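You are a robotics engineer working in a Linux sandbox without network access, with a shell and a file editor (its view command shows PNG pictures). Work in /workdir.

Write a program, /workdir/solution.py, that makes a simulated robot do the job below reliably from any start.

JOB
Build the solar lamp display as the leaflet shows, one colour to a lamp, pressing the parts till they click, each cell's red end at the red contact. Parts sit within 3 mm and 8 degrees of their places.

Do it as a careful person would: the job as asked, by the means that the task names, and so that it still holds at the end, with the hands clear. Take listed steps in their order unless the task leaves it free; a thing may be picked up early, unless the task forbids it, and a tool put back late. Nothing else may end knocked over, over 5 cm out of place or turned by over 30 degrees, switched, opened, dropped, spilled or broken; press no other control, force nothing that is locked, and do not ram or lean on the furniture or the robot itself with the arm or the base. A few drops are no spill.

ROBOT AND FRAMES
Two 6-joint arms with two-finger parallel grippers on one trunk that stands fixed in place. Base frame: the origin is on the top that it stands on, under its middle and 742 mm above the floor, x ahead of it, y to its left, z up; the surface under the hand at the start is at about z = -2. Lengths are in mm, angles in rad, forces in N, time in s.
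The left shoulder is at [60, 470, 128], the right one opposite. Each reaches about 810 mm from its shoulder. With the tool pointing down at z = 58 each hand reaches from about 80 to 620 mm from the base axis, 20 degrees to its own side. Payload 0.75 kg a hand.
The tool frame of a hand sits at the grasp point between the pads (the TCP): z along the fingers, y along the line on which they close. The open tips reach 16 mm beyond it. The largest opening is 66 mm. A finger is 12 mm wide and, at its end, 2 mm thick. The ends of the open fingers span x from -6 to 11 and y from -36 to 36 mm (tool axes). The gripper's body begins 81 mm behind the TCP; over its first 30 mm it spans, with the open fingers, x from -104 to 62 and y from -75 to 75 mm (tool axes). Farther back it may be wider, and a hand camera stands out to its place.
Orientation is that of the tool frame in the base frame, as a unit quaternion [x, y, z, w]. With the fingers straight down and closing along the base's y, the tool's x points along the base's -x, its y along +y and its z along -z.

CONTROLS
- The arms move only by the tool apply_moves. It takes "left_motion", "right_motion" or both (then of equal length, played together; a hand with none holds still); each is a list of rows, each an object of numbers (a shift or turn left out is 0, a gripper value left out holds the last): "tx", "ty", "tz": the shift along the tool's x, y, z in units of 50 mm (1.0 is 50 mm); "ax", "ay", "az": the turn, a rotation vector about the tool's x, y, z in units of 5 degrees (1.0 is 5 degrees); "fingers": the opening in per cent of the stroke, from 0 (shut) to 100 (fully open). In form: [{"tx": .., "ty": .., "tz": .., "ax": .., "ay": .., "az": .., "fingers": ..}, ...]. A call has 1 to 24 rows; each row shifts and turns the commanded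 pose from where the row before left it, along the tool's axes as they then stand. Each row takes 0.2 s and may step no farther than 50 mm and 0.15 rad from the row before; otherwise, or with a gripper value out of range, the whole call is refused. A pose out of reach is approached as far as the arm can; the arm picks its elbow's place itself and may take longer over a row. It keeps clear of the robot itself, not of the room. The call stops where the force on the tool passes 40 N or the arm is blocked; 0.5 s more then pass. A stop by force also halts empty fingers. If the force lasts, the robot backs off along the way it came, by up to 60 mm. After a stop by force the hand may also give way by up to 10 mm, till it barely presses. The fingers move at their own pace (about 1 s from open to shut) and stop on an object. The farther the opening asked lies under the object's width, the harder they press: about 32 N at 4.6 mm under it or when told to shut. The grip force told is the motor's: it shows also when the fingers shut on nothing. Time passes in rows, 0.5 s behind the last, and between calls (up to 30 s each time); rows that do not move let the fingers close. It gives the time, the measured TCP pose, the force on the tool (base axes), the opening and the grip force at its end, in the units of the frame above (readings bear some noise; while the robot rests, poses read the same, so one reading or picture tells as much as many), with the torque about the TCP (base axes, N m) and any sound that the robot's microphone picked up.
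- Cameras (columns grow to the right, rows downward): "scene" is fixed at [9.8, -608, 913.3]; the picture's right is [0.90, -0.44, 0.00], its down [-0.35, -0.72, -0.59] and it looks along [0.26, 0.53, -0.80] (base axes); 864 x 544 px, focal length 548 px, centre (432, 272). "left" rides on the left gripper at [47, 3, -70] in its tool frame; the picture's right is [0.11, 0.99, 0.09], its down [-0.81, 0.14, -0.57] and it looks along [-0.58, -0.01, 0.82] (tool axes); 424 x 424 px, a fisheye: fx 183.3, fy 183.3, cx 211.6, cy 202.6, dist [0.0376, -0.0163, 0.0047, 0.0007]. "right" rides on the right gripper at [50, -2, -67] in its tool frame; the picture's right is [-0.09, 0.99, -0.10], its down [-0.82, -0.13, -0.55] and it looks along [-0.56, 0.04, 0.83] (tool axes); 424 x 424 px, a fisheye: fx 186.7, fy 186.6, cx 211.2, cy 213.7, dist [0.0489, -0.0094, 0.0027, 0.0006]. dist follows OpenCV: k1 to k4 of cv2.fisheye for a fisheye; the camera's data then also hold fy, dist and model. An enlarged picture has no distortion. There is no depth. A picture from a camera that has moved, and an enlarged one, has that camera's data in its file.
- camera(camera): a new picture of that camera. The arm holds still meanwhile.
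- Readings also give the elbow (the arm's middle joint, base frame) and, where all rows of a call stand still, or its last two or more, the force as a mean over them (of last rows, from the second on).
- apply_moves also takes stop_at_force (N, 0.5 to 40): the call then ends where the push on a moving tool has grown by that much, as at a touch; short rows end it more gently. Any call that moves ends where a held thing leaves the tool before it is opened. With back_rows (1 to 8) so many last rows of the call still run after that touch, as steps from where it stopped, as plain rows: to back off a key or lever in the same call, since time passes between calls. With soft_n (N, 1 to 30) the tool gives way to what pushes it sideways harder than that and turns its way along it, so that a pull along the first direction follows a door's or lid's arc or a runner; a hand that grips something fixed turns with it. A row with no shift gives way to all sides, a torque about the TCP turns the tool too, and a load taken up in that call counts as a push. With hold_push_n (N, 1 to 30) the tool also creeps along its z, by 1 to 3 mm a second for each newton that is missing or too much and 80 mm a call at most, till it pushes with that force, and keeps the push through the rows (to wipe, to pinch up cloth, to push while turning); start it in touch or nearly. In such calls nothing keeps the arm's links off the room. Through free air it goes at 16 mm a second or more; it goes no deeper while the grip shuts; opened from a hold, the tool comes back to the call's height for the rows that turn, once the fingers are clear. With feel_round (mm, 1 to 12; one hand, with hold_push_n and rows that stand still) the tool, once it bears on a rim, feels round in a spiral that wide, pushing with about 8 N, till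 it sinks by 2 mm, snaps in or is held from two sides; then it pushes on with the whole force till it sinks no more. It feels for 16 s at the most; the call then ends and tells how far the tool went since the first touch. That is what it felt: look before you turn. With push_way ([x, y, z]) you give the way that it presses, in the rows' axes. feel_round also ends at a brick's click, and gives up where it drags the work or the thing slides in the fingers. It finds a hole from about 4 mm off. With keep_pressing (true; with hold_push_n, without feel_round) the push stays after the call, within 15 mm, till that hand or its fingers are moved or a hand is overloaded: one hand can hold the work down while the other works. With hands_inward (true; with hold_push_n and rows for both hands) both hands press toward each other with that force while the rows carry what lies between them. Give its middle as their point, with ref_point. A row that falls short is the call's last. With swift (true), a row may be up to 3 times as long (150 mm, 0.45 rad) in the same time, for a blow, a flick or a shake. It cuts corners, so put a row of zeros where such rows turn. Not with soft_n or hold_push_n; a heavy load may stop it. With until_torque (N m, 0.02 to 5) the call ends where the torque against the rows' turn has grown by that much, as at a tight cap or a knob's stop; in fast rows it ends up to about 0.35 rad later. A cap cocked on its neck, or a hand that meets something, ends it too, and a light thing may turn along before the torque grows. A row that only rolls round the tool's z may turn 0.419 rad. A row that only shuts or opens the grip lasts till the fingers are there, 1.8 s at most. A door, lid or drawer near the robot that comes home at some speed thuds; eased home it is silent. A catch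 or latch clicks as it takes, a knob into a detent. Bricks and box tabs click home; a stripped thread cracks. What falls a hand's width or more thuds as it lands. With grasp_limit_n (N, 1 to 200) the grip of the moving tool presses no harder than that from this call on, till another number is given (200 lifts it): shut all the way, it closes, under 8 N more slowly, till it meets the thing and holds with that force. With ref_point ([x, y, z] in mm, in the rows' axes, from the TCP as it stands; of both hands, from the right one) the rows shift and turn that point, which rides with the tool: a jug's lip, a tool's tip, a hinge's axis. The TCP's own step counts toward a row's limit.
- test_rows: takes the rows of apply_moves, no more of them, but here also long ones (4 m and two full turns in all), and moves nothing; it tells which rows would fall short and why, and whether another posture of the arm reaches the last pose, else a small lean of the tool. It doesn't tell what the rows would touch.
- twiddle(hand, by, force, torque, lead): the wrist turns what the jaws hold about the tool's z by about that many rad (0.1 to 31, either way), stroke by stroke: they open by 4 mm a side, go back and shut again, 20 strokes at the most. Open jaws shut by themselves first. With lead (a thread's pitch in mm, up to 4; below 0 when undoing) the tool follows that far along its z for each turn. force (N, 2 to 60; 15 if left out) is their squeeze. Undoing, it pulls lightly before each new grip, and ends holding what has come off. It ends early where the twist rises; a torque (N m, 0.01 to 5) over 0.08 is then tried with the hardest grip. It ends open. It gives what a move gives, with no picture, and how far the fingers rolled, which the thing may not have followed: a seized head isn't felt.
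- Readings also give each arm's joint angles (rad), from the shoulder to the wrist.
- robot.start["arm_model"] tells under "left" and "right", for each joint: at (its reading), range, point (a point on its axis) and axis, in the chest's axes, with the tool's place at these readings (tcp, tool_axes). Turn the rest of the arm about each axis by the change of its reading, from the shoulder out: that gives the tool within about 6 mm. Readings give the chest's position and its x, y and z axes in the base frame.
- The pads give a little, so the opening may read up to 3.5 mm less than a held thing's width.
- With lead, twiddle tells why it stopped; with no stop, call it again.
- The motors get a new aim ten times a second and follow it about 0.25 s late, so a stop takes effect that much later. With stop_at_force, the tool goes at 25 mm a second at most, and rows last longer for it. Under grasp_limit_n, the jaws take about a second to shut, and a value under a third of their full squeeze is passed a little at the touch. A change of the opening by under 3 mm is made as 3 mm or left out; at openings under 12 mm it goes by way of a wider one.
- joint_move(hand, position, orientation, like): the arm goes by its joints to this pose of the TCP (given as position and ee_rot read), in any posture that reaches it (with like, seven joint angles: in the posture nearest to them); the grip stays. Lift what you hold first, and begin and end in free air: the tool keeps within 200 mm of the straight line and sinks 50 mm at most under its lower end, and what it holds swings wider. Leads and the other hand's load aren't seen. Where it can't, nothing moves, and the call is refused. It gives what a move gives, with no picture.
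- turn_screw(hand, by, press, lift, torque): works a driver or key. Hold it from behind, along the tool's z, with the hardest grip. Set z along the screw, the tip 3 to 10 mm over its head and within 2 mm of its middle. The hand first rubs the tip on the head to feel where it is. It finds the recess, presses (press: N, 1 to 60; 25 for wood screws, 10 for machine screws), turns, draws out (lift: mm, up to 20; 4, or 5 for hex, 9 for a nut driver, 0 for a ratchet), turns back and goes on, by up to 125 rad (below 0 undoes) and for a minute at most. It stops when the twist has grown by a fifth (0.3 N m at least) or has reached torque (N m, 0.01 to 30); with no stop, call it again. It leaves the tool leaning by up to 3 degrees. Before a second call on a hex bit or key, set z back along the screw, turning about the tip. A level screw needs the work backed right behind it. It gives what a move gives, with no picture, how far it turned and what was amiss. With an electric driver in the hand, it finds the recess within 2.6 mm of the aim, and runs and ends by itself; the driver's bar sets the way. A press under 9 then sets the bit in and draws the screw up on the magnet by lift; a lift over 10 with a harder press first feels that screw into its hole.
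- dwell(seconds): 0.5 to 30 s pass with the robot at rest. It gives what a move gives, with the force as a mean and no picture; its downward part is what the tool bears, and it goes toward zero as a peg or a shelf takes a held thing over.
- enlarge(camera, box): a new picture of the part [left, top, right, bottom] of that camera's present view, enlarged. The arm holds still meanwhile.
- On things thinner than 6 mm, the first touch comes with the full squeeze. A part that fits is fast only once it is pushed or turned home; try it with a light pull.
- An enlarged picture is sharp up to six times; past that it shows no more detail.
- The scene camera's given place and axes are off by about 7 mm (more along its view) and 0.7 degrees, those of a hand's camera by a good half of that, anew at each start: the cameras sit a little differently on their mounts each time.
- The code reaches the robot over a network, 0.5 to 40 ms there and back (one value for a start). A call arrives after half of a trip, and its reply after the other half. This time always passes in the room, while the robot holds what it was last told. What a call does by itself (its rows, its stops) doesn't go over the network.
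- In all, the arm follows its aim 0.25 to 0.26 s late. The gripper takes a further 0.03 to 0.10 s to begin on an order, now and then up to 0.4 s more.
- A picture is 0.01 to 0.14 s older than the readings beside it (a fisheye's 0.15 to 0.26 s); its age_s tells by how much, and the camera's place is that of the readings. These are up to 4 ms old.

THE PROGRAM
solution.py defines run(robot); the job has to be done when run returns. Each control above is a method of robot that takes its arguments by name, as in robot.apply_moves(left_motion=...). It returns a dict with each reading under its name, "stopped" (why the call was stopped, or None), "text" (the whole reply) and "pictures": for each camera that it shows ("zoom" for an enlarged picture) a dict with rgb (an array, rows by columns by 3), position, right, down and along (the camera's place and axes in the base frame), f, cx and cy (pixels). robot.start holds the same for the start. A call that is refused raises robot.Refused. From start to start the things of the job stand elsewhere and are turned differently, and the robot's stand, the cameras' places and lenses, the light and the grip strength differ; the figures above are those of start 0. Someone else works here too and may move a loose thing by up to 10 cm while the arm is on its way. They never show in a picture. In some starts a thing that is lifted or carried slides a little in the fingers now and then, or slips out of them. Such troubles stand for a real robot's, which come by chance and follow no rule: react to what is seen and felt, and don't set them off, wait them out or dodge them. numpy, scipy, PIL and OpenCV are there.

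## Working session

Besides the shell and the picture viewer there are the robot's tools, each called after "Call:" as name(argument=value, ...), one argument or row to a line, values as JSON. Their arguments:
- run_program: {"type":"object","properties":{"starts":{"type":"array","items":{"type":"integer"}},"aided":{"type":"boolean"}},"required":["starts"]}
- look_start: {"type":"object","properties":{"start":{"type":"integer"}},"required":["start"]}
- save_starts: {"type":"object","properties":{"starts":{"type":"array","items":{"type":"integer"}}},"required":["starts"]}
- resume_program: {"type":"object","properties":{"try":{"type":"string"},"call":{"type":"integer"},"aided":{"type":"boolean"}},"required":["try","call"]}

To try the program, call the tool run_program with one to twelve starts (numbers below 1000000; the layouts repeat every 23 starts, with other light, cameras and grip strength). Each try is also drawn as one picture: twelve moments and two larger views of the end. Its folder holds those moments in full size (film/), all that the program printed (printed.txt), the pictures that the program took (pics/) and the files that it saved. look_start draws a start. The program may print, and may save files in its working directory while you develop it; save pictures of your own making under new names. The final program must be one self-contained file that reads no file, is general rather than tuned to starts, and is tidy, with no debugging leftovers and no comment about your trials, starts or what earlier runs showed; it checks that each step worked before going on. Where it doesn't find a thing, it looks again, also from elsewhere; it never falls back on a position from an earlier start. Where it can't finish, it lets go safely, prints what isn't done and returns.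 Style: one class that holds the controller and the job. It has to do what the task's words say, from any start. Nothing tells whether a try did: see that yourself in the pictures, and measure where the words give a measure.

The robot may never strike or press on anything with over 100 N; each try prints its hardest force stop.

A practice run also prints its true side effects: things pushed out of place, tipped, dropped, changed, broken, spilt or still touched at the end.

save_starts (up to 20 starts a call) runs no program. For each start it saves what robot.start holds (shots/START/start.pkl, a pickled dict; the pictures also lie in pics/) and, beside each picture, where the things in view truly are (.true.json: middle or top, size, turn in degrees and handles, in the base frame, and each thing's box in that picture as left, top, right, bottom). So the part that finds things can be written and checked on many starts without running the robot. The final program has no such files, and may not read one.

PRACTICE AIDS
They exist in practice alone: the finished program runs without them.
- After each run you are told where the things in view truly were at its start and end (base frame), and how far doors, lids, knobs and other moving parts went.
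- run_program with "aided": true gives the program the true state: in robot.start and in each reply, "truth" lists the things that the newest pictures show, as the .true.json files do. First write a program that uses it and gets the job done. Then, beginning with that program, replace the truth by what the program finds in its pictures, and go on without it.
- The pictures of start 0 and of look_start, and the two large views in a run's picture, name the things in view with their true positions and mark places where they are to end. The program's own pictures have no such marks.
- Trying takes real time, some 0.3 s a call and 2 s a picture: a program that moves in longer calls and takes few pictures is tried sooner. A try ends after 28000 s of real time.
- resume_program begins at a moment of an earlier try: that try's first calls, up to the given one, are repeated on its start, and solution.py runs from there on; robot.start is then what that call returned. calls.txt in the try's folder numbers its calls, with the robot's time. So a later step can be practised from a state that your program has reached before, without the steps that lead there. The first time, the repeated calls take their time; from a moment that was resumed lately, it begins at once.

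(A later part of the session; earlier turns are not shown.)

```bash
cd /workdir && cat src/40_vision.py src/45_colours.py src/47_parts.py src/62_looking.py
```

```text
# ---------------------------------------------------------------- pictures

DIRECTIONS = 12


def view_of(picture):
    axes = np.array([picture['right'], picture['down'], picture['along']], float).T
    pose = shift(picture['position'])
    pose[:3, :3] = Rotation.from_matrix(axes).as_matrix()
    fisheye = picture.get('model') == 'fisheye'
    rgb = np.asarray(picture['rgb'])
    return Record(rgb=rgb, pose=pose, focal=np.array([picture['f'], picture.get('fy', picture['f'])]),
                  centre=np.array([picture['cx'], picture['cy']]) - 0.5,
                  bend=np.r_[picture['dist'][::-1], 1] if fisheye else None,
                  usable=np.ones(rgb.shape[:2], bool), edges=None, colours=None)


def project(view, points):
    local = (np.asarray(points, float) - view.pose[:3, 3]) @ view.pose[:3, :3]
    if view.bend is None:
        return local[..., :2] / np.maximum(local[..., 2:], 1) * view.focal + view.centre
    radius = np.hypot(local[..., 0], local[..., 1]) + 1e-9
    angle = np.minimum(np.arctan2(radius, local[..., 2]), 1.6)
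    stretch = angle * np.polyval(view.bend, angle ** 2) / radius
    return local[..., :2] * stretch[..., None] * view.focal + view.centre


def sight_lines(view, pixels):
    flat = (np.asarray(pixels, float) - view.centre) / view.focal
    depth = np.ones(flat.shape[:-1])
    if view.bend is not None:
        angle = radius = length(flat) + 1e-9
        for _ in range(8):
            angle = radius / np.polyval(view.bend, angle ** 2)
        depth = radius / np.tan(angle)
    return unit(np.concatenate([flat, depth[..., None]], -1)) @ view.pose[:3, :3].T


def on_level(view, pixels, height):
    """The points at the given height that the pixels show."""
    sight, eye = sight_lines(view, pixels), view.pose[:3, 3]
    return eye + sight * ((height - eye[2]) / np.minimum(sight[..., 2:], -1e-3))


def box_for(camera, points):
    """The box of a fisheye's picture whose enlargement just shows the points."""
    local = carry(inverse(camera.pose), points)
    flat = (local[:, :2] / np.maximum(local[:, 2:], 1)).clip(-1.6, 1.6)
    middle, half = (flat.min(0) + flat.max(0)) / 2, np.ptp(flat, axis=0).max() / 2
    wanted = np.arctan(np.clip(middle + max(half, 0.12) * np.array([[-1], [1]]), -1.7, 1.7))
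    box = camera.centre + 0.85 * wanted * camera.focal
    for _ in range(10):
        sight = sight_lines(camera, list(itertools.product(*np.linspace(*box, 7).T))) @ camera.pose[:3, :3]
        angles = np.arctan2(sight[:, :2], sight[:, 2:])
        box += 0.5 * (wanted - [angles.min(0), angles.max(0)]) * camera.focal
    return (box + 0.5).clip(0, camera.usable.shape[::-1]).ravel().tolist()


def lookup(image, pixels):
    """The image's values at the pixels, zero outside it."""
    columns, rows = np.moveaxis(np.rint(pixels).astype(int), -1, 0)
    inside = (columns >= 0) & (columns < image.shape[1]) & (rows >= 0) & (rows < image.shape[0])
    return image[rows * inside, columns * inside] * inside


def paint(image, pixels, value):
    """Fills the convex hull of the pixels."""
    hull = cv2.convexHull(np.rint(np.clip(pixels, -4000, 4000) * 8).astype(np.int32))
    cv2.fillConvexPoly(image, hull, value, shift=3)


def grown(mask, reach):
    size = 2 * int(reach) + 1
    return cv2.dilate(mask.astype(np.uint8), cv2.getStructuringElement(cv2.MORPH_ELLIPSE, (size, size))) > 0


def edges_of(view):
    """The picture's edge points, and for each pixel and direction the nearest of them."""
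    if view.edges is not None:
        return view.edges
    image = cv2.GaussianBlur(view.rgb.astype(np.float32), (0, 0), 1.0 if view.bend is None else 0.7)
    dx, dy = (cv2.Scharr(image, -1, *order, scale=1 / 32) for order in ((1, 0), (0, 1)))
    xx, yy, xy = (dx * dx).mean(2), (dy * dy).mean(2), (dx * dy).mean(2)
    strength = np.sqrt((xx + yy + np.hypot(xx - yy, 2 * xy)) / 2)
    floor = max(2.5 * np.median(strength[view.usable]), 0.9) if view.usable.any() else np.inf
    rows, columns = np.nonzero((strength > floor) & view.usable)
    sine, cosine = (cv2.GaussianBlur(part, (0, 0), 1.0)[rows, columns] for part in (2 * xy, xx - yy))
    angle = np.arctan2(sine, cosine) / 2
    normal = np.c_[np.cos(angle), np.sin(angle)]
    here = strength[rows, columns]
    ahead, back = (ndimage.map_coordinates(strength, [rows + s * normal[:, 1], columns + s * normal[:, 0]],
                                           order=1, mode='nearest') for s in (1, -1))
    ridge = (here > ahead) & (here >= back)
    chains = np.zeros(strength.shape, np.uint8)
    chains[rows[ridge], columns[ridge]] = 1
    chain = cv2.connectedComponents(chains)[1][rows, columns]
    ridge &= np.bincount(chain, minlength=1)[chain] >= 6
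    offset = (ahead - back) / (2 * np.maximum(2 * here - ahead - back, 1e-6))
    places = np.c_[columns, rows] + offset[:, None] * normal
    nearest = np.empty((DIRECTIONS,) + strength.shape, np.int32)
    for way in range(DIRECTIONS):
        chosen = np.flatnonzero(ridge & (np.abs(wrap(angle - way * np.pi / DIRECTIONS, np.pi)) < 21 * DEG))
        blank = np.ones(strength.shape, np.uint8)
        blank[rows[chosen], columns[chosen]] = 0
        labels = cv2.distanceTransformWithLabels(blank, cv2.DIST_L2, 5, labelType=cv2.DIST_LABEL_PIXEL)[1]
        nearest[way] = np.r_[-1, chosen][labels.clip(0, len(chosen))]
    clearness = here / (here + floor)
    view.edges = Record(places=np.vstack([places, (-1e4, -1e4)]), clearness=np.r_[clearness, 0],
                        nearest=nearest)
    return view.edges


def leeway(turns, shifts, axes=np.eye(4)):
    """How far a pose may be off: typical turns about and shifts along the given axes."""
    return np.kron(np.eye(2), axes[:3, :3]) * np.r_[np.broadcast_to(turns, 3), np.broadcast_to(shifts, 3)]


def edge_samples(shape, pose, view, screens, most):
    """The shape's visible edges at this pose, evenly spread over the picture."""
    placed = moved(shape, pose)
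    points, tangents, weights = visible_edges(placed, view.pose[:3, 3], screens)
    pixels = project(view, points)
    order = np.flatnonzero(lookup(view.usable, pixels))
    order = order[np.argsort(-weights[order], kind='stable')]
    order = order[np.sort(np.unique(pixels[order] // 2 @ (1, 1e4), return_index=True)[1])]
    order = order[np.linspace(0, len(order) - 1, min(most, len(order))).astype(int)]
    return points[order], tangents[order], weights[order]


def match_edges(view, samples, pivot, twists):
    """For each twist of the samples about the pivot: where they lie and the nearest edges."""
    points, tangents, weights = samples
    turns = Rotation.from_rotvec(twists[:, :3]).as_matrix().transpose(0, 2, 1)
    arms = (points - pivot) @ turns
    places = arms + (pivot + twists[:, 3:])[:, None]
    pixels = project(view, places)
    along = unit(project(view, places + 0.1 * tangents @ turns) - pixels)
    normals = along[..., ::-1] * (1, -1)
    ways = np.rint(np.arctan2(normals[..., 1], normals[..., 0]) * DIRECTIONS / np.pi).astype(int) % DIRECTIONS
    edges = edges_of(view)
    cells = np.rint(pixels).astype(int).clip(0, np.array(view.usable.shape[::-1]) - 1)
    found = edges.nearest[ways, cells[..., 1], cells[..., 0]]
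    gaps = edges.places[found] - pixels
    across = (gaps * normals).sum(-1)
    aside = np.maximum(np.abs((gaps * along).sum(-1)) - 1, 0)
    return Record(arms=arms, places=places, pixels=pixels, normals=normals, across=across,
                  distance=np.hypot(across, aside), weights=weights * edges.clearness[found])


def fit(shape, views, pose, spread, screens=(), guesses=600):
    """Lays the shape's edges on those of the views, near the pose and within its leeway.

    Gives the pose, the share of the edges that was found (score), the number of samples in
    view, and the information matrix of a twist about the pivot.
    """
    pivot = carry(pose, middle_of(shape))

    def pose_at(step):
        twist = spread @ step
        return shift(twist[3:]) @ turn_about(pivot, twist[:3]) @ pose

    def sampled(step, most):
        back = pose @ inverse(pose_at(step))
        sets = [edge_samples(shape, pose_at(step), view, screens, most) for view in views]
        return [(view, (carry(back, p), t @ back[:3, :3].T, w))
                for view, (p, t, w) in zip(views, sets) if len(p) > 3]

    def scores(sets, steps, reach):
        matches = [match_edges(view, samples, pivot, steps @ spread.T) for view, samples in sets]
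        found = sum((m.weights * np.exp(-0.5 * (m.distance / reach) ** 2)).sum(1) for m in matches)
        return found / sum(samples[2].sum() for _, samples in sets)

    def best(sets, steps, reach, count):
        merit = scores(sets, steps, reach) - 0.004 * (steps ** 2).sum(1)
        return steps[np.argsort(-merit)[:count]]

    def improved(sets, steps, reach):
        information, pull = 0, 0
        for view, samples in sets:
            m = match_edges(view, samples, pivot, steps @ spread.T)
            slope = np.stack([((project(view, m.places + 0.1 * axis) - m.pixels) * m.normals).sum(-1) * 10
                              for axis in np.eye(3)], -1)
            rows = np.concatenate([np.cross(m.arms, slope), slope], -1)
            trust = m.weights / (1 + (m.distance / reach) ** 2) ** 2 / reach ** 2 * min(1, 60 / len(samples[0]))
            weighted = (rows * trust[..., None]).transpose(0, 2, 1)
            information = information + weighted @ rows
            pull = pull + weighted @ m.across[..., None]
        change = np.linalg.solve(spread.T @ information @ spread + np.eye(6), spread.T @ pull - steps[..., None])
        return steps + change[..., 0], information

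    failed = Record(pose=pose, score=0.0, count=0, pivot=pivot, information=np.zeros((6, 6)), surprise=0.0)
    sets = sampled(np.zeros(6), 140)
    if not sets:
        return failed
    steps = np.random.default_rng(0).normal(size=(guesses, 6)) * np.linspace(0, 1.6, guesses)[:, None] ** 0.5
    scatter = max(np.median(length(match_edges(view, samples, pivot, steps[-30:] @ spread.T).pixels.std(0)))
                  for view, samples in sets)
    reach = max(scatter / 5, 2.0)
    steps = best(sets, steps, reach, max(guesses // 25, 4))
    for reach in np.geomspace(1.5 * reach, 1.5, 7):
        steps = improved(sets, steps, reach)[0]
    steps = best(sets, steps, 1.5, 1)
    for reaches in ((3, 2, 1.5), (1.5, 1, 1)):
        sets = sampled(steps[0], 500)
        if not sets:
            return failed
        for reach in reaches:
            steps, information = improved(sets, steps, reach)
    return Record(pose=pose_at(steps[0]), score=scores(sets, steps, 1.2)[0], surprise=length(steps[0]),
                  count=sum(len(samples[0]) for _, samples in sets),
                  pivot=pivot + (spread @ steps[0])[3:], information=information[0])


# ---------------------------------------------------------------- colours

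def shades_of(view):
    """How red, how blue and how light the pixels are, as logarithms. The grey fingers are the yardstick."""
    image = np.log(cv2.GaussianBlur(view.rgb.astype(np.float32), (0, 0), 0.9) + 6) - view.grey
    red, green, blue = np.moveaxis(image, -1, 0)
    return red - green, blue - green, (red + green + blue) / 3


def colours_of(view):
    """For each colour of the job, the pixels that may have it."""
    if view.colours is not None:
        return view.colours
    warm, cool, light = shades_of(view)
    bluish = (cool - warm > 0.11) & (cool > -0.12) & (warm < -0.04) & (light > 0.4)
    tint, level = (np.median(x[bluish]) for x in (cool - warm, light)) if bluish.mean() > 0.1 else (0.25, 1.0)
    light, tint = light - level, (cool - warm) / tint
    plain = (cool > -0.18) & (warm < 0.15) & (cool - warm > -0.22)
    grey = plain & (tint < 0.5)
    view.colours = {
        'orange': (warm > 0.38) & (cool < -0.3 * warm),
        'red': (warm > 0.4) & (cool >= -0.4 * warm),
        'green': (warm < -0.15) & (cool < -0.17),
        'yellow': (warm > -0.12) & (cool < -0.35 - 2 * np.maximum(warm, 0)),
        'wood': (warm > 0.06) & (warm < 0.38) & (cool < -0.2),
        'white': grey & (light > -0.35),
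        'black': grey & (light < -0.15) | plain & (light < -0.7),
        'dark': plain & (light < -0.7),
        'glass': plain & (light > 0.1) & (tint < 0.75),
        'table': bluish & ~grey}
    return view.colours


def patches(mask, least=1):
    """The pixels of the mask's connected patches, the largest first."""
    labels = cv2.connectedComponents(cv2.morphologyEx(mask.astype(np.uint8), cv2.MORPH_OPEN, np.ones((3, 3))))[1]
    sizes = np.bincount(labels.ravel())
    return [np.argwhere(labels == label)[:, ::-1] for label in np.argsort(-sizes) if label and sizes[label] >= least]


def lie_of(places):
    """The middle of places on a level, and the heading and length of their long side."""
    middle, sides, angle = cv2.minAreaRect(places[:, :2].astype(np.float32))
    return np.r_[middle, places[0, 2]], (angle + 90 * (sides[1] > sides[0])) * DEG, max(sides)


def table_top(view):
    """The pixels well within the table's outline."""
    outline = np.zeros(view.usable.shape, np.uint8)
    pieces = patches(colours_of(view)['table'] & view.usable, 800)
    if pieces:
        paint(outline, np.vstack(pieces), 1)
    return ~grown(outline == 0, 5)


def covered(view, solids):
    """The pixels that show these solids."""
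    image = np.zeros(view.usable.shape, np.uint8)
    for solid in solids:
        points = solid.corners
        if len(points) <= 8:
            points = np.linspace(points[:, None], points[None], 12).reshape(-1, 3)
        ahead = unit(points - view.pose[:3, 3]) @ view.pose[:3, 2] > 0.15
        if ahead.any():
            paint(image, project(view, points[ahead]), 1)
    return image > 0




# ---------------------------------------------------------------- parts in pictures

def likeness(view, shape, pose):
    """How well the shape's picture has the colours that it should have. Hidden or clear spots count half."""
    solids = sorted(moved_solids(shape, pose), key=lambda solid: length(solid.corners.mean(0) - view.pose[:3, 3]))
    free, hits = np.ones(view.usable.shape, bool), {}
    for solid in solids:
        pixels = covered(view, [solid]) & free
        free &= ~pixels
        if solid.colour:
            shown = np.where(view.usable[pixels], colours_of(view)[solid.colour][pixels], 0.5)
            shown = shown.clip(0.5 * (solid.colour == 'glass'))
            hits[solid.colour] = np.r_[hits.get(solid.colour, np.full(100, 0.5)), shown]
    return np.prod([shown.mean() for shown in hits.values()]) ** (1 / len(hits))


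def right_way_round(kind, view, pose, scale):
    """Turns a head by its red contact, and a lid by the stripes on its panel, which run along its y axis."""
    warm, _, light = shades_of(view)
    if kind == 'head':
        contact = np.array(list(itertools.product([17], (-3, 0, 3), (21, 24, 27)))) * scale
        options = [pose, pose @ turn(np.pi * Z)]
        return max(options, key=lambda each: lookup(warm, project(view, carry(each, contact))).mean())
    if kind == 'lid':
        grid = np.stack(np.broadcast_arrays(*np.ogrid[-15:15:120j, -13:13:40j], 23.3), -1)
        ripple = np.hanning(len(grid)) * np.cos(2 * np.pi * grid[:, 0, 0] / STRIPE_PITCH)
        options = [pose, pose @ turn(np.pi / 2 * Z)]
        first, second = (ripple @ lookup(light, project(view, carry(each, grid * scale))).mean(1) for each in options)
        return options[int(second > 2 * abs(first) + 0.1)]
    return pose
    # ------------------------------------------------------------ looking

    def rest(self):
        """Pictures are a little older than the readings, so the arm has to stand still for a moment."""
        if not self.still:
            self.ask('dwell', seconds=0.5)

    def picture(self, arm, points=None):
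        """A view from the hand's camera, enlarged to show these points if there are any."""
        self.rest()
        tool = self.tool(arm)
        arm.camera.pose = tool @ arm.mount
        if points is None:
            view = view_of(self.ask('camera', camera=arm.name)['pictures'][arm.name])
            view.usable &= length(np.indices(view.usable.shape).T - view.centre) < 1.1 * view.focal[0]
        else:
            view = view_of(self.ask('enlarge', camera=arm.name, box=box_for(arm.camera, points))['pictures']['zoom'])
        view.pose = arm.camera.pose
        fingers = np.zeros(view.usable.shape, np.uint8)
        for sections in carry(tool, finger_sections(self.gap(arm), np.linspace(16.2, -60, 14))):
            for pair in zip(sections, sections[1:]):
                paint(fingers, project(view, np.vstack(pair)), 1)
        view.grey, view.fingers = arm.greys[points is None], view.usable & ~grown(fingers == 0, 6)
        view.usable &= ~grown(fingers, 3 + view.focal[0] / 150)
        return view

    def face(self, point, distance, lean, arms, earlier, towards=0 * X):
        """Brings a camera to this distance from the point, by about that lean from straight above.

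        It prefers to look towards the given side, and a posture unlike the earlier ones, to which it is added.
        Gives the arm.
        """
        gaze = inverse(shift([50, 0, -68]) @ turn(-12 * DEG * Y))
        grid = np.array(list(itertools.product(np.arange(12) * 30 * DEG, lean + np.array([-15, 0, 15, 30]) * DEG,
                                               (0.85, 1, 1.3), np.arange(12) * 30 * DEG)))
        poses = np.tile(np.eye(4), (len(grid), 1, 1))
        poses[:, :3, :3] = Rotation.from_euler('ZYZ', grid[:, [0, 1, 3]] + (0, np.pi, 0)).as_matrix()
        poses[:, :3, 3] = point - poses[:, :3, 2] * distance * grid[:, [2]]
        choices = []
        for arm in arms:
            postures, costs = self.rate(arm, poses @ gaze, self.balls(arm, 45))
            costs += (3 * (grid[:, 1] - lean)) ** 2 + (3 * (grid[:, 2] - 1)) ** 2 + 0.3 * arm.parked
            costs += 0.08 * length(postures - self.posture(arm)) - 3 * poses[:, :3, 2] @ towards
            for posture in earlier:
                costs += 1.5 * np.exp(-length((postures - posture) * (2, 2, 1, 1, 1, 0.5)) ** 2)
            choices.append((costs.min(), arm, postures[costs.argmin()]))
        cost, arm, posture = min(choices, key=lambda choice: choice[0])
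        if not np.isfinite(cost):
            raise RuntimeError('no camera gets there')
        earlier.append(posture)
        self.travel(arm, posture)
        return arm

    def mount_camera(self, arm):
        """Corrects the camera's place on the hand, and its colour cast, by the fingers in its pictures."""
        self.rest()
        tool, outline = self.tool(arm), finger_outline(self.gap(arm))
        tips = carry(tool, outline.points[outline.points[:, 2] > -15])
        view = self.picture(arm, tips)
        view.usable[:] = True
        found = fit(outline, [view], tool, leeway(0.4 * DEG, 5), guesses=4000)
        LOG('mount', arm.name, round(found.score, 2), (inverse(found.pose) @ tool)[:3, 3], turn_of(inverse(found.pose) @ tool) / DEG)  #D
        if found.score < 0.6:
            return False
        arm.mount = inverse(found.pose) @ view.pose
        views = [self.picture(arm, tips), self.picture(arm)]
        arm.greys = [np.log(np.median(view.rgb[view.fingers], 0) + 6) for view in views]
        return True
```

```bash
cd /workdir && cat src/64_survey.py src/66_search.py; cat tail.py; cat ko.py
```

```text
    # ------------------------------------------------------------ getting to know the table

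    def spot_stand(self, arm):
        """Looks for the stand's green top; its dark holes tell which way round it is. Gives a view and the fit."""
        point, earlier = np.array([320.0, 0, STAND_TOP]), []
        shape = moved(stand_shape(), np.eye(4), self.scale)
        holes = self.scale * (np.outer(HOLES, X) + STAND_TOP * Z)
        for _ in range(5):
            self.face(point, 400, 10 * DEG, [arm], earlier)
            view = self.picture(arm)
            for pixels in patches(colours_of(view)['green'] & view.usable, 500)[:1]:
                point, angle, _ = lie_of(on_level(view, pixels, self.table + holes[0, 2]))
                fits = [fit(shape, [view], level(shift(point), self.table) @ turn(way * Z),
                            leeway(2 * DEG, (12, 12, 25)), guesses=4000) for way in (angle, angle + np.pi)]
                light = [np.median(lookup(shades_of(view)[2], project(view, carry(f.pose, holes)))) for f in fits]
                found = fits[np.argmin(light)]
                LOG('stand', round(found.score, 2), found.pose[:3, 3], round(heading(found.pose[:, 0]) / DEG, 1), np.array(light))  #D
                if found.score > 0.5 and np.ptp(light) > 0.25:
                    return view, found
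        raise RuntimeError('the stand was not found')

    def calibrate(self):
        """Each hand looks at the stand from many sides. That tells the arms' errors and the sizes."""
        sightings = []
        for arm in self.arms[::-1]:
            earlier = []
            while len(earlier) < 4:
                self.face(np.array([320.0, 0, STAND_TOP]), 400, 10 * DEG, [arm], earlier)
                if self.mount_camera(arm):
                    break
            view, found = self.spot_stand(arm)
            for along, distance, lean in ((0, 0, 0), (0, 280, 35), (-70, 200, 10), (60, 220, 40), (-40, 220, 40),
                                          (70, 200, 15), (0, 300, 25), (0, 200, 45)):
                if distance:
                    self.face(carry(self.stand.pose, (along, 0, STAND_TOP)), distance, lean * DEG, [arm], earlier)
                    view = self.picture(arm)
                    found = fit(self.stand.shape, [view], self.stand.pose, leeway(1.5 * DEG, 8), guesses=3000)
                KEEP('cal', name=arm.name, view=view, q=self.read_posture(arm), mount=arm.mount, f=found, s=self.scale, lag=arm.aim - self.read_posture(arm))  #D
                if found.score > 0.5:
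                    sightings.append(Record(arm=arm, posture=self.read_posture(arm), camera=view.pose,
                                            found=found, scale=self.scale))
                    self.adjust(sightings)

    def adjust(self, sightings):
        """Finds the joint offsets, the scale and the stand's pose that explain the sightings best."""
        owners = [int(sighting.arm is self.arms[1]) for sighting in sightings]
        postures = np.array([sighting.posture for sighting in sightings])
        guess = level(sightings[-1].found.pose, self.table)
        weights = []
        for sighting, wrist in zip(sightings, link_frames(0 * Z, postures)[4][:, :3, 3]):
            shake = leeway(0.15 * DEG, 0.4)
            shake[3:, :3] = np.cross(shake[:3, :3], sighting.found.pivot - sighting.arm.shoulder - wrist).T
            doubt = np.linalg.inv(sighting.found.information) + shake @ shake.T
            weights.append(np.linalg.inv(np.linalg.cholesky(doubt)))

        def decoded(values):
            stand = guess @ shift(values[12:15] * (50, 50, 10)) @ turn(0.1 * values[15] * Z)
            return values[:12].reshape(2, 6) * (1.5, 1.5, 1.5, 2, 2, 3) * DEG, stand, 1 + 0.06 * values[16]

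        def misses(values):
            offsets, stand, scale = decoded(values)
            result = [values]
            for sighting, weight, tool in zip(sightings, weights, link_frames(0 * Z, postures + offsets[owners])[5]):
                expected = inverse(shift(sighting.arm.shoulder) @ tool @ sighting.arm.mount) @ stand
                expected[:3, 3] *= sighting.scale / scale
                error, pivot = sighting.camera @ expected @ inverse(sighting.found.pose), sighting.found.pivot
                result.append(weight @ np.r_[turn_of(error), carry(error, pivot) - pivot])
            return np.concatenate(result)

        result = least_squares(misses, np.zeros(17), method='lm')
        (self.arms[0].offsets, self.arms[1].offsets), pose, self.scale = decoded(result.x)
        self.stand = Record(shape=moved(stand_shape(), np.eye(4), self.scale), pose=pose)
        self.table = pose[2, 3]
        if len(sightings) % 8 == 0: LOG('adjust', len(sightings), pose[:3, 3], round(heading(pose[:, 0]) / DEG, 1), round(360 * self.scale, 1), round(result.cost), self.arms[0].offsets / DEG, self.arms[1].offsets / DEG)  #D

    def read_leaflet(self):
        """Finds the leaflet and reads from its plan which colour goes into which hole."""
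        shape, pose, earlier = leaflet_shape(), shift([570, 0, self.table]), []
        spread = leeway(np.array([0.3, 1, 4]) * DEG, (45, 45, 10))
        for _ in range(5):
            arm = self.face(carry(pose @ SHEET, (0, 90, 0)), 470, 30 * DEG, self.arms, earlier, towards=X)
            view = self.picture(arm, carry(pose @ SHEET, 140 * Y + spokes(12) * (300, 220, 0)))
            found = fit(shape, [view], pose, spread, guesses=12000)
            found = fit(shape, [view], found.pose, leeway(1 * DEG, 12), guesses=6000)
            LOG('leaflet', round(found.score, 2), found.pose[:3, 3], turn_of(found.pose) / DEG)  #D
            KEEP('leaf', view=view, pose=found.pose)  #D
            if found.score < 0.45:
                continue
            pose = found.pose
            eye = view.pose[:3, 3]
            size = (eye[2] - self.table) / (eye[2] - pose[2, 3])
            self.leaflet = Record(shape=moved(shape, np.eye(4), size),
                                  pose=shift((size - 1) * (pose[:3, 3] - eye)) @ pose, size=size)
            lids = carry(pose @ SHEET, PLAN_MIDDLE + PLAN_SCALE * (np.outer(HOLES, X)[:, None] + 22.5 * spokes(4)))
            view = self.picture(arm, carry(pose @ SHEET, PLAN_MIDDLE + 100 * spokes(8)))
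            red, green, blue = (np.median(lookup(channel, project(view, lids)), 1) + 1 for channel in cv2.split(view.rgb))
            KEEP('plan', view=view, pose=found.pose)  #D
            LOG('plan', red, green, blue)  #D
            order = np.where(red > 1.8 * blue, 'orange', np.where(green > 0.6 * green.max(), 'white', 'black'))
            if sorted(order) == sorted(COLOURS):
                self.order = list(order)
                return
        raise RuntimeError('the leaflet could not be read')

    def find_rack(self):
        """Finds the wooden rack that some of the parts lie on."""
        shape, earlier = moved(rack_shape(), np.eye(4), self.scale), []
        for y in (330, 330, 330, -330):
            arm = self.face(np.array([340.0, y, 0]), 440, 10 * DEG, self.arms, earlier)
            view = self.picture(arm)
            for pixels in patches(grown(self.unexplained(view, ('wood',)) & table_top(view), 2), 1000)[:1]:
                middle = np.percentile(on_level(view, pixels, self.table + 15), (3, 97), axis=0).mean(0)
                view = self.picture(arm, middle + 180 * spokes(12))
                fits = [fit(shape, [view], level(shift(middle), self.table) @ turn(angle * DEG * Z),
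                            leeway(np.array([0.3, 0.3, 8]) * DEG, (14, 14, 1.5)), self.scenery(), 1500)
                        for angle in range(0, 360, 30)]
                found = max(fits, key=lambda each: each.score)
                LOG('rack', np.array([f.score for f in fits]), middle, found.pose[:3, 3], turn_of(found.pose) / DEG)  #D
                KEEP('rack', view=view, pose=found.pose)  #D
                if found.score > 0.45:
                    self.rack = Record(shape=shape, pose=level(found.pose, self.table))
                    return


    # ------------------------------------------------------------ finding the parts

    def list_parts(self):
        """The parts in the leaflet's order, each with its seat on the stand."""
        for kind, colour in [*itertools.product(STEPS, COLOURS), ('sign', None)]:
            part = Record(kind=kind, colour=colour, name=('%s %s' % (colour, kind)) if colour else 'price sign',
                          shape=moved(part_shape(kind, colour), np.eye(4), self.scale),
                          pose=None, last=None, snapped=False, built=False, **fitting_of(kind, colour))
            along = HOLES[self.order.index(colour)] if colour else SLOT
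            part.seat = shift(self.scale * (along * X + part.level * Z))
            if kind == 'cell':
                part.seat = part.seat @ turn(90 * DEG * Y) @ shift(-14 * self.scale * Z)
            part.depth *= self.scale
            self.parts.append(part)

    def support(self, point):
        """The height of what a thing at this place lies on."""
        heights = [self.table]
        for thing in filter(None, (self.stand, self.rack)):
            corners = thing.shape.solids[thing is self.stand].corners
            if (np.abs(carry(inverse(thing.pose), point)) < corners.max(0))[:2].all():
                heights.append(self.table + corners[:, 2].max())
        return max(heights)

    def unexplained(self, view, hues):
        """The pixels of these hues that no known thing accounts for."""
        solids = self.scenery([self.rack]) + (robot_solids() if hues[0] in ('black', 'white') else [])
        return np.any([colours_of(view)[hue] for hue in hues], 0) & view.usable & ~grown(covered(view, solids), 5)

    def match(self, part, views, pose, spread, guesses=600):
        """Fits the part near the pose. The fit's merit tells how well both edges and colours agree."""
        found = fit(part.shape, views, pose, spread, self.scenery([part]), guesses)
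        found.part, found.pose = part, right_way_round(part.kind, views[0], found.pose, self.scale)
        found.merit = found.score * likeness(views[0], part.shape, found.pose) * min(found.count / 60, 1)
        return found

    def recognise(self, part, view, pixels, hues):
        """Tries the part, in each attitude that it may have, on a patch of these hues. Gives the best fit."""
        coloured = np.vstack([solid.corners for solid in part.shape.solids if solid.colour in hues])
        anchor, fits = (coloured.min(0) + coloured.max(0)) / 2, []
        for tilt, odds in part.tilts.items():
            rise = carry(resting(part, tilt, 0, 0 * Z), anchor)[2]
            floor = self.support(on_level(view, pixels.mean(0), self.table + rise))
            middle, angle, extent = lie_of(on_level(view, pixels, floor + rise))
            ways, spread = SPINS.get(part.kind, (0,)), leeway(np.array([1, 1, 7]) * DEG, (4, 4, 2.5))
            if tilt % 180:
                unseen = max((np.ptp(coloured[:, 2]) - extent) / 2.5, 4)
                ways, spread = (0, 180), leeway(np.array([1, 4, 8]) * DEG, (unseen, 4, 2.5), turn(angle * Z))
            for way in ways:
                pose = resting(part, tilt, angle + way * DEG, 0 * Z)
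                found = self.match(part, [view], shift(middle - carry(pose, anchor)) @ pose, spread, 200)
                outline = grown(covered(view, moved_solids(part.shape, found.pose)), 3)
                found.merit *= odds * np.sqrt(lookup(outline, pixels).mean())
                fits.append(found)
                if found.score < 0.15 and not tilt % 180 and part.kind != 'sign':
                    break
        return max(fits, key=lambda each: each.merit)

    def decide(self, rivals):
        """Takes note of the best of the rival fits. While in doubt, it looks again from other sides."""
        earlier = []
        for looks in (1, 2, 3):
            rivals = sorted(rivals, key=lambda each: -each.merit)[:4]
            best, second = rivals[0], sum(each.merit for each in rivals[1:2])
            LOG('  rivals', [(r.part.name, round(r.merit, 2)) for r in rivals[:3]], best.pivot)  #D
            if best.merit < 0.25 * looks:
                return
            if best.merit > 0.3 * looks + 0.15 and (best.merit > second + 0.2 or looks == 3):
                best.part.pose = best.pose
                return
            if looks < 3:
                arm = self.face(best.pivot, 270, 50 * DEG, self.arms, earlier)
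                view = self.picture(arm, best.pivot + 70 * spokes(8))
                for each in rivals:
                    again = self.match(each.part, [view], each.pose, leeway(2 * DEG, 3.5))
                    each.merit += again.merit
                    each.pose = again.pose if again.merit > 0.4 else each.pose
                KEEP('second', view=view, part=best.part.name, pose=best.pose)  #D

    def search(self, point, distance, lean, earlier):
        """Looks over the table round the point, and closely at each patch that may be a part."""
        arm = self.face(point, distance, lean, self.arms, earlier)
        wide, leads = self.picture(arm, point + 0.5 * distance * spokes(12)), []
        KEEP('tile', view=wide)  #D
        for hues in HUES:
            for pixels in patches(self.unexplained(wide, hues) & table_top(wide), 70)[:6]:
                place = on_level(wide, pixels.mean(0), self.table + 18)
                if length(place - point) < 280:
                    leads.append((len(pixels), hues, place, self.picture(arm, place + 75 * spokes(8))))
        for _, hues, place, view in sorted(leads, key=lambda each: -each[0]):
            centre, loose = project(view, place), [part for part in self.parts if not part.built]
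            near = [pixels for pixels in patches(self.unexplained(view, hues), 300) if length(pixels - centre).min() < 50]
            cells = [part for part in loose if part.kind == 'cell' and part.pose is None]
            rivals = [part for part in [part for part in loose if part.kind != 'cell'] + cells[:1]
                      if any(solid.colour in hues and solid.colour != 'red' for solid in part.shape.solids)]
            KEEP('seed', view=view, hues=hues, place=place)  #D
            if near and any(part.pose is None for part in rivals):
                pixels = min(near, key=lambda each: length(each.mean(0) - centre))
                self.decide([self.recognise(part, view, pixels, hues) for part in rivals])

    def find(self, parts, near=None):
        """Searches for the parts whose place isn't known, first near the given point, then all over."""
        tiles = [np.array([x, y, 0.0]) for row, y in enumerate(range(520, -521, -260))
                 for x in (190, 500)[::(-1) ** row]]
        looks = [(tile, *how) for way, *how in ((1, 450, 10), (-1, 400, 35), (1, 350, 25)) for tile in tiles[::way]]
        if near is not None:
            looks = [(near * (1, 1, 0), 340, lean) for lean in (10, 35)] + looks
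        earlier = []
        for point, distance, lean in looks:
            if all(part.pose is not None for part in parts):
                break
            try:
                self.search(point, distance, lean * DEG, earlier)
            except RuntimeError as trouble:
                print('While searching: %s.' % trouble)


import pickle, time, traceback, os
np.set_printoptions(precision=1, suppress=True, linewidth=170, legacy='1.25')
_log = open('log.txt', 'w'); _keep = open('keep.pkl', 'wb'); _B = []
def LOG(*a):
    print('%6.1f #%d' % (_B[0].reading['t'], _B[0].calls) if _B else '', *a, file=_log, flush=True)
def _slim(v):
    if isinstance(v, Record) and hasattr(v, 'rgb'):
        return Record(**{**vars(v), 'edges': None, 'colours': None, 'fingers': None})
    if isinstance(v, list): return [_slim(x) for x in v]
    return v
def KEEP(tag, **k):
    pickle.dump((tag, _B[0].calls, {n: _slim(v) for n, v in k.items()}), _keep); _keep.flush()
def STATE(b, note):
    LOG('STATE', note); KEEP('state', note=note, state={k: v for k, v in vars(b).items() if k not in ('robot', 'reading')})
def TRUE(b, part):
    name = {'cell': 'rechargeable cell', 'sign': 'price sign'}.get(part.kind, '%s lamp %s' % (part.colour, part.kind))
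    T = getattr(b, 'truth', []); S = [t for t in T if 'stand' in t['name']]
    if S: b.true_stand = S[0]
    if not hasattr(b, 'true_stand'): return
    S = b.true_stand; W = shift([*S['centre'][:2], S['foot_top_z'][0]]) @ turn(S['yaw'] * DEG * Z); k = S['size'][0] / 360 / b.scale
    R = [(carry(inverse(W), t['centre']) - k * carry(part.seat, middle_of(part.shape)), round(wrap(t['yaw'] - S['yaw'], 360)), t['tilt']) for t in T if t['name'] == name]
    if R: LOG('  TRUE', part.name, *min(R, key=lambda r: length(r[0])))
_ask = LampBuilder.ask
def _counted(self, control, **k):
    self.calls += 1
    r = _ask(self, control, **k)
    extra = [l for l in r['text'].split('\n') if l.strip() and not l.startswith(('left_', 'right_', 'chest', 't:', 'truth', 'heard: snap', 'stops so far', 'left joints', 'right joints'))]
    if extra and control not in ('enlarge', 'camera'): LOG('   says:', ' | '.join(extra)[:300])
    if 'truth' in r and r['truth']:
        self.truth = r['truth']; seen = vars(self).setdefault('seen', {}); busy = [p for p in self.parts if not p.built][:1]
        for t in self.truth:
            if 'stand' in t['name']: self.true_stand = t
            n = t['name'].replace(' lamp ', ' ')
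            if 'cell' in n: continue
            if n in seen and length(np.subtract(t['centre'], seen[n]['centre'])) > 1.9 and not (busy and busy[0].name == n and (busy[0].pose is None or busy[0].snapped)): LOG('   MOVED', n, seen[n]['centre'], t['centre'], t['tilt']); seen[n] = t
            if n not in seen or (busy and busy[0].name == n): seen[n] = t
    return r
LampBuilder.ask = _counted; LampBuilder.calls = 0
def run(robot):
    if 'RESUME' in globals():
        import base64, zlib
        b = LampBuilder.__new__(LampBuilder); vars(b).update(pickle.loads(zlib.decompress(base64.b64decode(RESUME)))); b.robot = robot; b.reading = robot.start; b.resumed = True
        old = b.parts; b.parts = []; b.list_parts()
        for a in b.arms: a.station = None
        for o, p in zip(old, b.parts):
            for key in ('pose', 'built'): setattr(p, key, getattr(o, key))
            for a in b.arms:
                if a.load is o: a.load = p
        b.stand.shape = moved(stand_shape(), np.eye(4), b.scale)
        if b.rack: b.rack.shape = moved(rack_shape(), np.eye(4), b.scale)
        b.leaflet.shape = moved(leaflet_shape(), np.eye(4), b.leaflet.size)
    else: b = LampBuilder(robot); b.resumed = False
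    _B[:] = [b]; t0 = time.time(); c0 = time.process_time()
    try: exp(b) if 'exp' in globals() else b.work()
    except BaseException: LOG(traceback.format_exc()); raise
    finally: LOG('real', round(time.time() - t0), 'cpu', round(time.process_time() - c0))
from dev import *
import re
D=pickle.load(open('/workdir/runs/023_start0/keepout.pkl','rb'))
B={False:[],True:[]}; OK={False:[],True:[]}
for s,pole,Q,t in D:
    sh=SHOULDER*(1,s,1); T=link_frames(sh,Q)[5]
    m=re.search(r'\(row (\d+): ([^;]*); short by ([\d.]+) mm',t)
    if not m: OK[pole].append((s,Q[-1])); continue
    i=int(m.group(1))-1
    if 'body' not in m.group(2): print(m.group(2),Q[i]); continue
    if i<7: continue
    d=unit(T[i-1,:3,3]-T[i,:3,3]); B[pole].append((s,postures_for(sh,shift(d*float(m.group(3)))@T[i])))
hb=hand_balls(66)
def geo(L):
    s=np.array([a for a,_ in L]); Q=np.array([q for _,q in L]); T=link_frames(0*Z,Q)[5]; T[:,:3,3]+=SHOULDER*np.c_[s*0+1,s,s*0+1]
    return s,Q,T
if __name__=='__main__':
  ims=[]
  for pole in (False,True):
    s,Q,T=geo(B[pole]); print(len(s))
    o=np.c_[s*0+60,s*470,s*0]*(not pole)
    P=hb[:,:3]@T[:,:3,:3].swapaxes(1,2)+(T[:,:3,3]-o)[:,None]
    d=np.hypot(P[...,0],P[...,1])-hb[:,3]
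    im=np.zeros((600,600,3),np.uint8); im[::75]=60; im[:,::75]=60
    for k in range(len(s)):
        for j in range(len(hb)):
            c=(255,255,255) if j<56 else (0,255,0) if j<61 else (0,0,255) if j<63 else (255,128,0) if j<66 else (0,255,255)
            cv2.circle(im,(int(d[k,j]*1.5),int(600-P[k,j,2]*1.5)),1,c,-1)
    ims.append(im)
    im=np.zeros((600,600,3),np.uint8); im[::75]=60; im[:,::75]=60
    for k in range(len(s)):
        for j in range(len(hb)):
            if P[k,j,2]<110:
                c=(255,255,255) if j<56 else (0,255,0) if j<61 else (0,0,255) if j<63 else (255,128,0) if j<66 else (0,255,255)
                p=unit(P[k,j,:2])*d[k,j]*(1,1 if pole else s[k]); cv2.circle(im,(int(300+p[0]*1.5),int(300-p[1]*1.5)),1,c,-1)
    ims.append(im)
  cv2.imwrite('v/a.png',tile(ims,2))
```

```bash
cd /workdir && cat x6.py; cat dev.py; cat st.py; cat sm.py; cat mk.sh; cat ed.py
```

```text
def rows_of(arm, aims):
    poses = link_frames(arm.shoulder, np.vstack([arm.aim, aims]))[5]
    steps = [inverse(a) @ c for a, c in zip(poses, poses[1:])]
    return [dict(zip(('tx', 'ty', 'tz', 'ax', 'ay', 'az'), np.r_[s[:3, 3] / 50, turn_of(s) / (5 * DEG)].tolist())) for s in steps]
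def exp(b):
    rng = np.random.default_rng(0); out = []
    for a in b.arms: b.park(a)
    t0 = time.time()
    while len(out) < 900 and time.time() - t0 < 420:
        arm = b.arms[len(out) % 2]; pole = len(out) % 3 == 2
        tilt = rng.uniform(0, 70) * DEG * (rng.random() < 0.85)
        R = turn(rng.uniform(0, 7) * Z) @ turn((np.pi - tilt) * Y) @ turn(rng.uniform(0, 7) * Z)
        z = rng.choice([rng.uniform(15, 70), rng.uniform(15, 300)])
        if pole: o = 0 * Z; d = turn(arm.side * rng.uniform(-0.4, 1.5) * Z)[:3, 0]; rs = np.linspace(230, 30, 18)
        else: o = arm.shoulder * (1, 1, 0); d = turn(-arm.side * rng.uniform(-1.0, 1.9) * Z)[:3, 0]; rs = np.linspace(320, 100, 18)
        Q = postures_for(arm.shoulder, np.array([shift(o + r * d + z * Z) @ R for r in rs]))
        ok = np.isfinite(strain(Q)) & np.r_[True, np.abs(np.diff(Q, axis=0)).max(1) < 0.4]; n = np.argmin(np.r_[ok, False])
        if n < 12: continue
        Q = np.vstack([np.linspace(arm.aim, Q[0], 8)[1:-1], Q[:n]])
        try: r = b.robot.test_rows(**{arm.name + '_motion': rows_of(arm, Q)})
        except b.robot.Refused as e: r = {'text': 'REFUSED ' + str(e)}
        if len(out) < 3: LOG(r)
        out.append((arm.side, pole, Q, r['text']))
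    pickle.dump(out, open('keepout.pkl', 'wb'))
import glob,pickle,json,time,sys,os
_src=''.join(open(_f).read() for _f in sorted(glob.glob('/workdir/src/*.py')))
open('/tmp/all.py','w').write(_src)
def LOG(*a): print(*a)
def KEEP(*a,**k): pass
exec(compile(_src,'/tmp/all.py','exec'))
np.set_printoptions(precision=2,suppress=True,linewidth=170)
def loadv(p):
    d=json.load(open(p+'.json')); d['rgb']=cv2.imread(p+'.png')[...,::-1].copy(); return view_of(d)
def tile(ims,cols):
    h=max(i.shape[0] for i in ims);w=max(i.shape[1] for i in ims)
    M=np.zeros(((len(ims)+cols-1)//cols*h,cols*w,3),np.uint8)
    for k,i in enumerate(ims): M[k//cols*h:k//cols*h+i.shape[0],k%cols*w:k%cols*w+i.shape[1]]=i
    return M
def draw(view,items,size=424,crop=True,text='',gamma=0.8):
    P=[project(view,edge_samples(s,p,view,(),900)[0]) for s,p in items]
    H,W=view.rgb.shape[:2]; A=np.vstack(P) if P else np.zeros((0,2))
    if crop and len(A): lo,hi=A.min(0),A.max(0); c=(lo+hi)/2; r=(hi-lo).max()*0.58+5; w=h=size; k=size/(2*r)
    else: c=np.array([W,H])/2-.5; k=size/H; w,h=int(W*k),size
    M=np.array([[k,0,w/2-k*c[0]],[0,k,h/2-k*c[1]]])
    src=(255*(view.rgb[...,::-1]/255)**gamma); src[~view.usable,0]+=50
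    im=cv2.warpAffine(src.clip(0,255).astype(np.uint8),M,(w,h),flags=cv2.INTER_CUBIC)
    for i,p in enumerate(P):
        for u in (p@M[:,:2].T+M[:,2]).round().astype(int):
            if 0<=u[0]<w and 0<=u[1]<h: im[u[1],u[0]]=[(0,255,255),(255,0,255),(0,255,0)][i%3]
    cv2.putText(im,text,(3,12),0,0.45,(0,0,255),1)
    return im
def rpose(r,h):
    M=shift(r[h+'_position']); M[:3,:3]=Rotation.from_quat(r[h+'_ee_rot']).as_matrix(); return M
def ortho(v,o,a,b,na,nb,step):
    A,B=np.meshgrid(np.arange(na)*step,np.arange(nb)*step); p=project(v,np.array(o)+A[...,None]*a+B[...,None]*b).astype(np.float32)
    im=cv2.remap((255*(v.rgb[...,::-1]/255)**.6).astype(np.uint8),p[...,0],p[...,1],cv2.INTER_LINEAR); k=int(100/step); im[::k,::3]=(0,255,255); im[::3,::k]=(0,255,255); return im
def kept(run,*tags):
    out=[]
    with open('/workdir/runs/%s/keep.pkl'%run,'rb') as f:
        while True:
            try: t,n,d=pickle.load(f)
            except Exception: return out
            if t in tags or not tags: out.append(Record(tag=t,call=n,**d))
from dev import *
import traceback
def load(run,call=None):
    S=[k for k in kept(run,'state') if call in(None,k.call)][0].state
    b=LampBuilder.__new__(LampBuilder); vars(b).update(S); old=b.parts; b.parts=[]; b.list_parts()
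    for o,p in zip(old,b.parts): p.pose,p.built=o.pose,o.built
    for a in b.arms: a.station=None
    return b
def describe(pl): return 'inf' if pl.cost==np.inf else '%.1f %s lean %d open %d %s'%(pl.cost,pl.arm.name,round(np.arctan2(pl.grip[2,0],-pl.grip[2,2])/DEG),pl.opening,'' if pl.spot is None else 'RELAY %s tilt %d'%(pl.spot[:3,3],np.arccos(pl.spot[2,2].clip(-1,1))/DEG))
if __name__=='__main__':
  for run in sys.argv[1:]:
    b=load(run)
    for p in b.parts:
        if p.pose is not None: t=time.time(); pl=b.choose(p,p.pose); print(p.name,describe(pl),'%.1fs'%(time.time()-t))
        p.built=True; p.pose=b.stand.pose@p.seat
# sm.py runprefix : one-screen summary per run
import sys,glob,re
def count(k,m=2):
    N[k]=N.get(k,0)+1; return N[k]<=m
for d in sorted(glob.glob('/workdir/runs/%s*'%sys.argv[1])):
    L=open(d+'/log.txt').read().split('\n'); print('==',d.split('/')[-1],L[-2]); out=[]; last=''; N={}
    for l in L:
        w=l.split()
        if len(w)<3: continue
        if 'surveyed' in l: out.append('surveyed %s %s\n'%(w[0],w[1]))
        elif ' cost ' in l and count(w[2]+w[3],4): out.append('%s %s%s c%s %s%s'%(w[1],w[2][0],w[3],w[5],w[6][0]+w[8] if len(w)>8 else '',' RELAY' if 'RELAY' in l else ''))
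        elif w[2]=='press': last='p%s%s'%(w[3],'' if w[4]=='True' else '!')
        elif w[2]=='push': out.append(last+' PUSH')
        elif w[2]=='after': out.append(last+' a'+w[3]+';')
        elif w[2]=='TRUE':
            v=[float(x) for x in re.search(r'\[(.*)\]',l).group(1).split()]
            if max(map(abs,v))>1.9 or (w[4] in('head','cell','lid','sign') and min(abs(int(w[-2])),abs(180-abs(int(w[-2]))) if w[4] in('lid','sign') else 99)>3) or (int(w[-1])>3 and w[4]!='cell'): out.append('\n  '+l+'\n')
        elif w[2] in('TROUBLE','STOPPED','STOPPING','MOVED','follow','says:','WRONG') and count(re.sub(r'[-\d.]+','',' '.join(w[2:]))[:45]): out.append('\n  '+' '.join(w[1:])[:130]+'\n')
    print(re.sub(r'\n *\n','\n',' '.join(out)))
#!/bin/bash
# mk.sh [experiment.py]  -> development solution.py
cd /workdir; cat src/*.py $1 tail.py > solution.py; python -m py_compile solution.py
import glob
def sub(old,new,count=1):
    hits=[f for f in glob.glob('/workdir/src/*.py') if old in open(f).read()]
    n=sum(open(f).read().count(old) for f in hits)
    assert n==count or (count==0 and n>0),(n,old[:80])
    for f in hits:
        s=open(f).read(); open(f,'w').write(s.replace(old,new))
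def redef(name,new):
    "replace a whole def (function or method)"
    import re
    for f in glob.glob('/workdir/src/*.py'):
        s=open(f).read(); m=re.search(r'^( {0,4})def %s\('%name,s,re.M)
        if m and (len(m.group(1))==len(new)-len(new.lstrip(' ')) or not new):
            ind=len(m.group(1)); e=re.search(r'\n\n+(?= {0,%d}\S)|\n*\Z'%ind,s[m.end():])
            open(f,'w').write(s[:m.start()]+new.rstrip('\n')+s[m.end()+(e.start() if new else e.end()):]); return
    raise KeyError(name)
```

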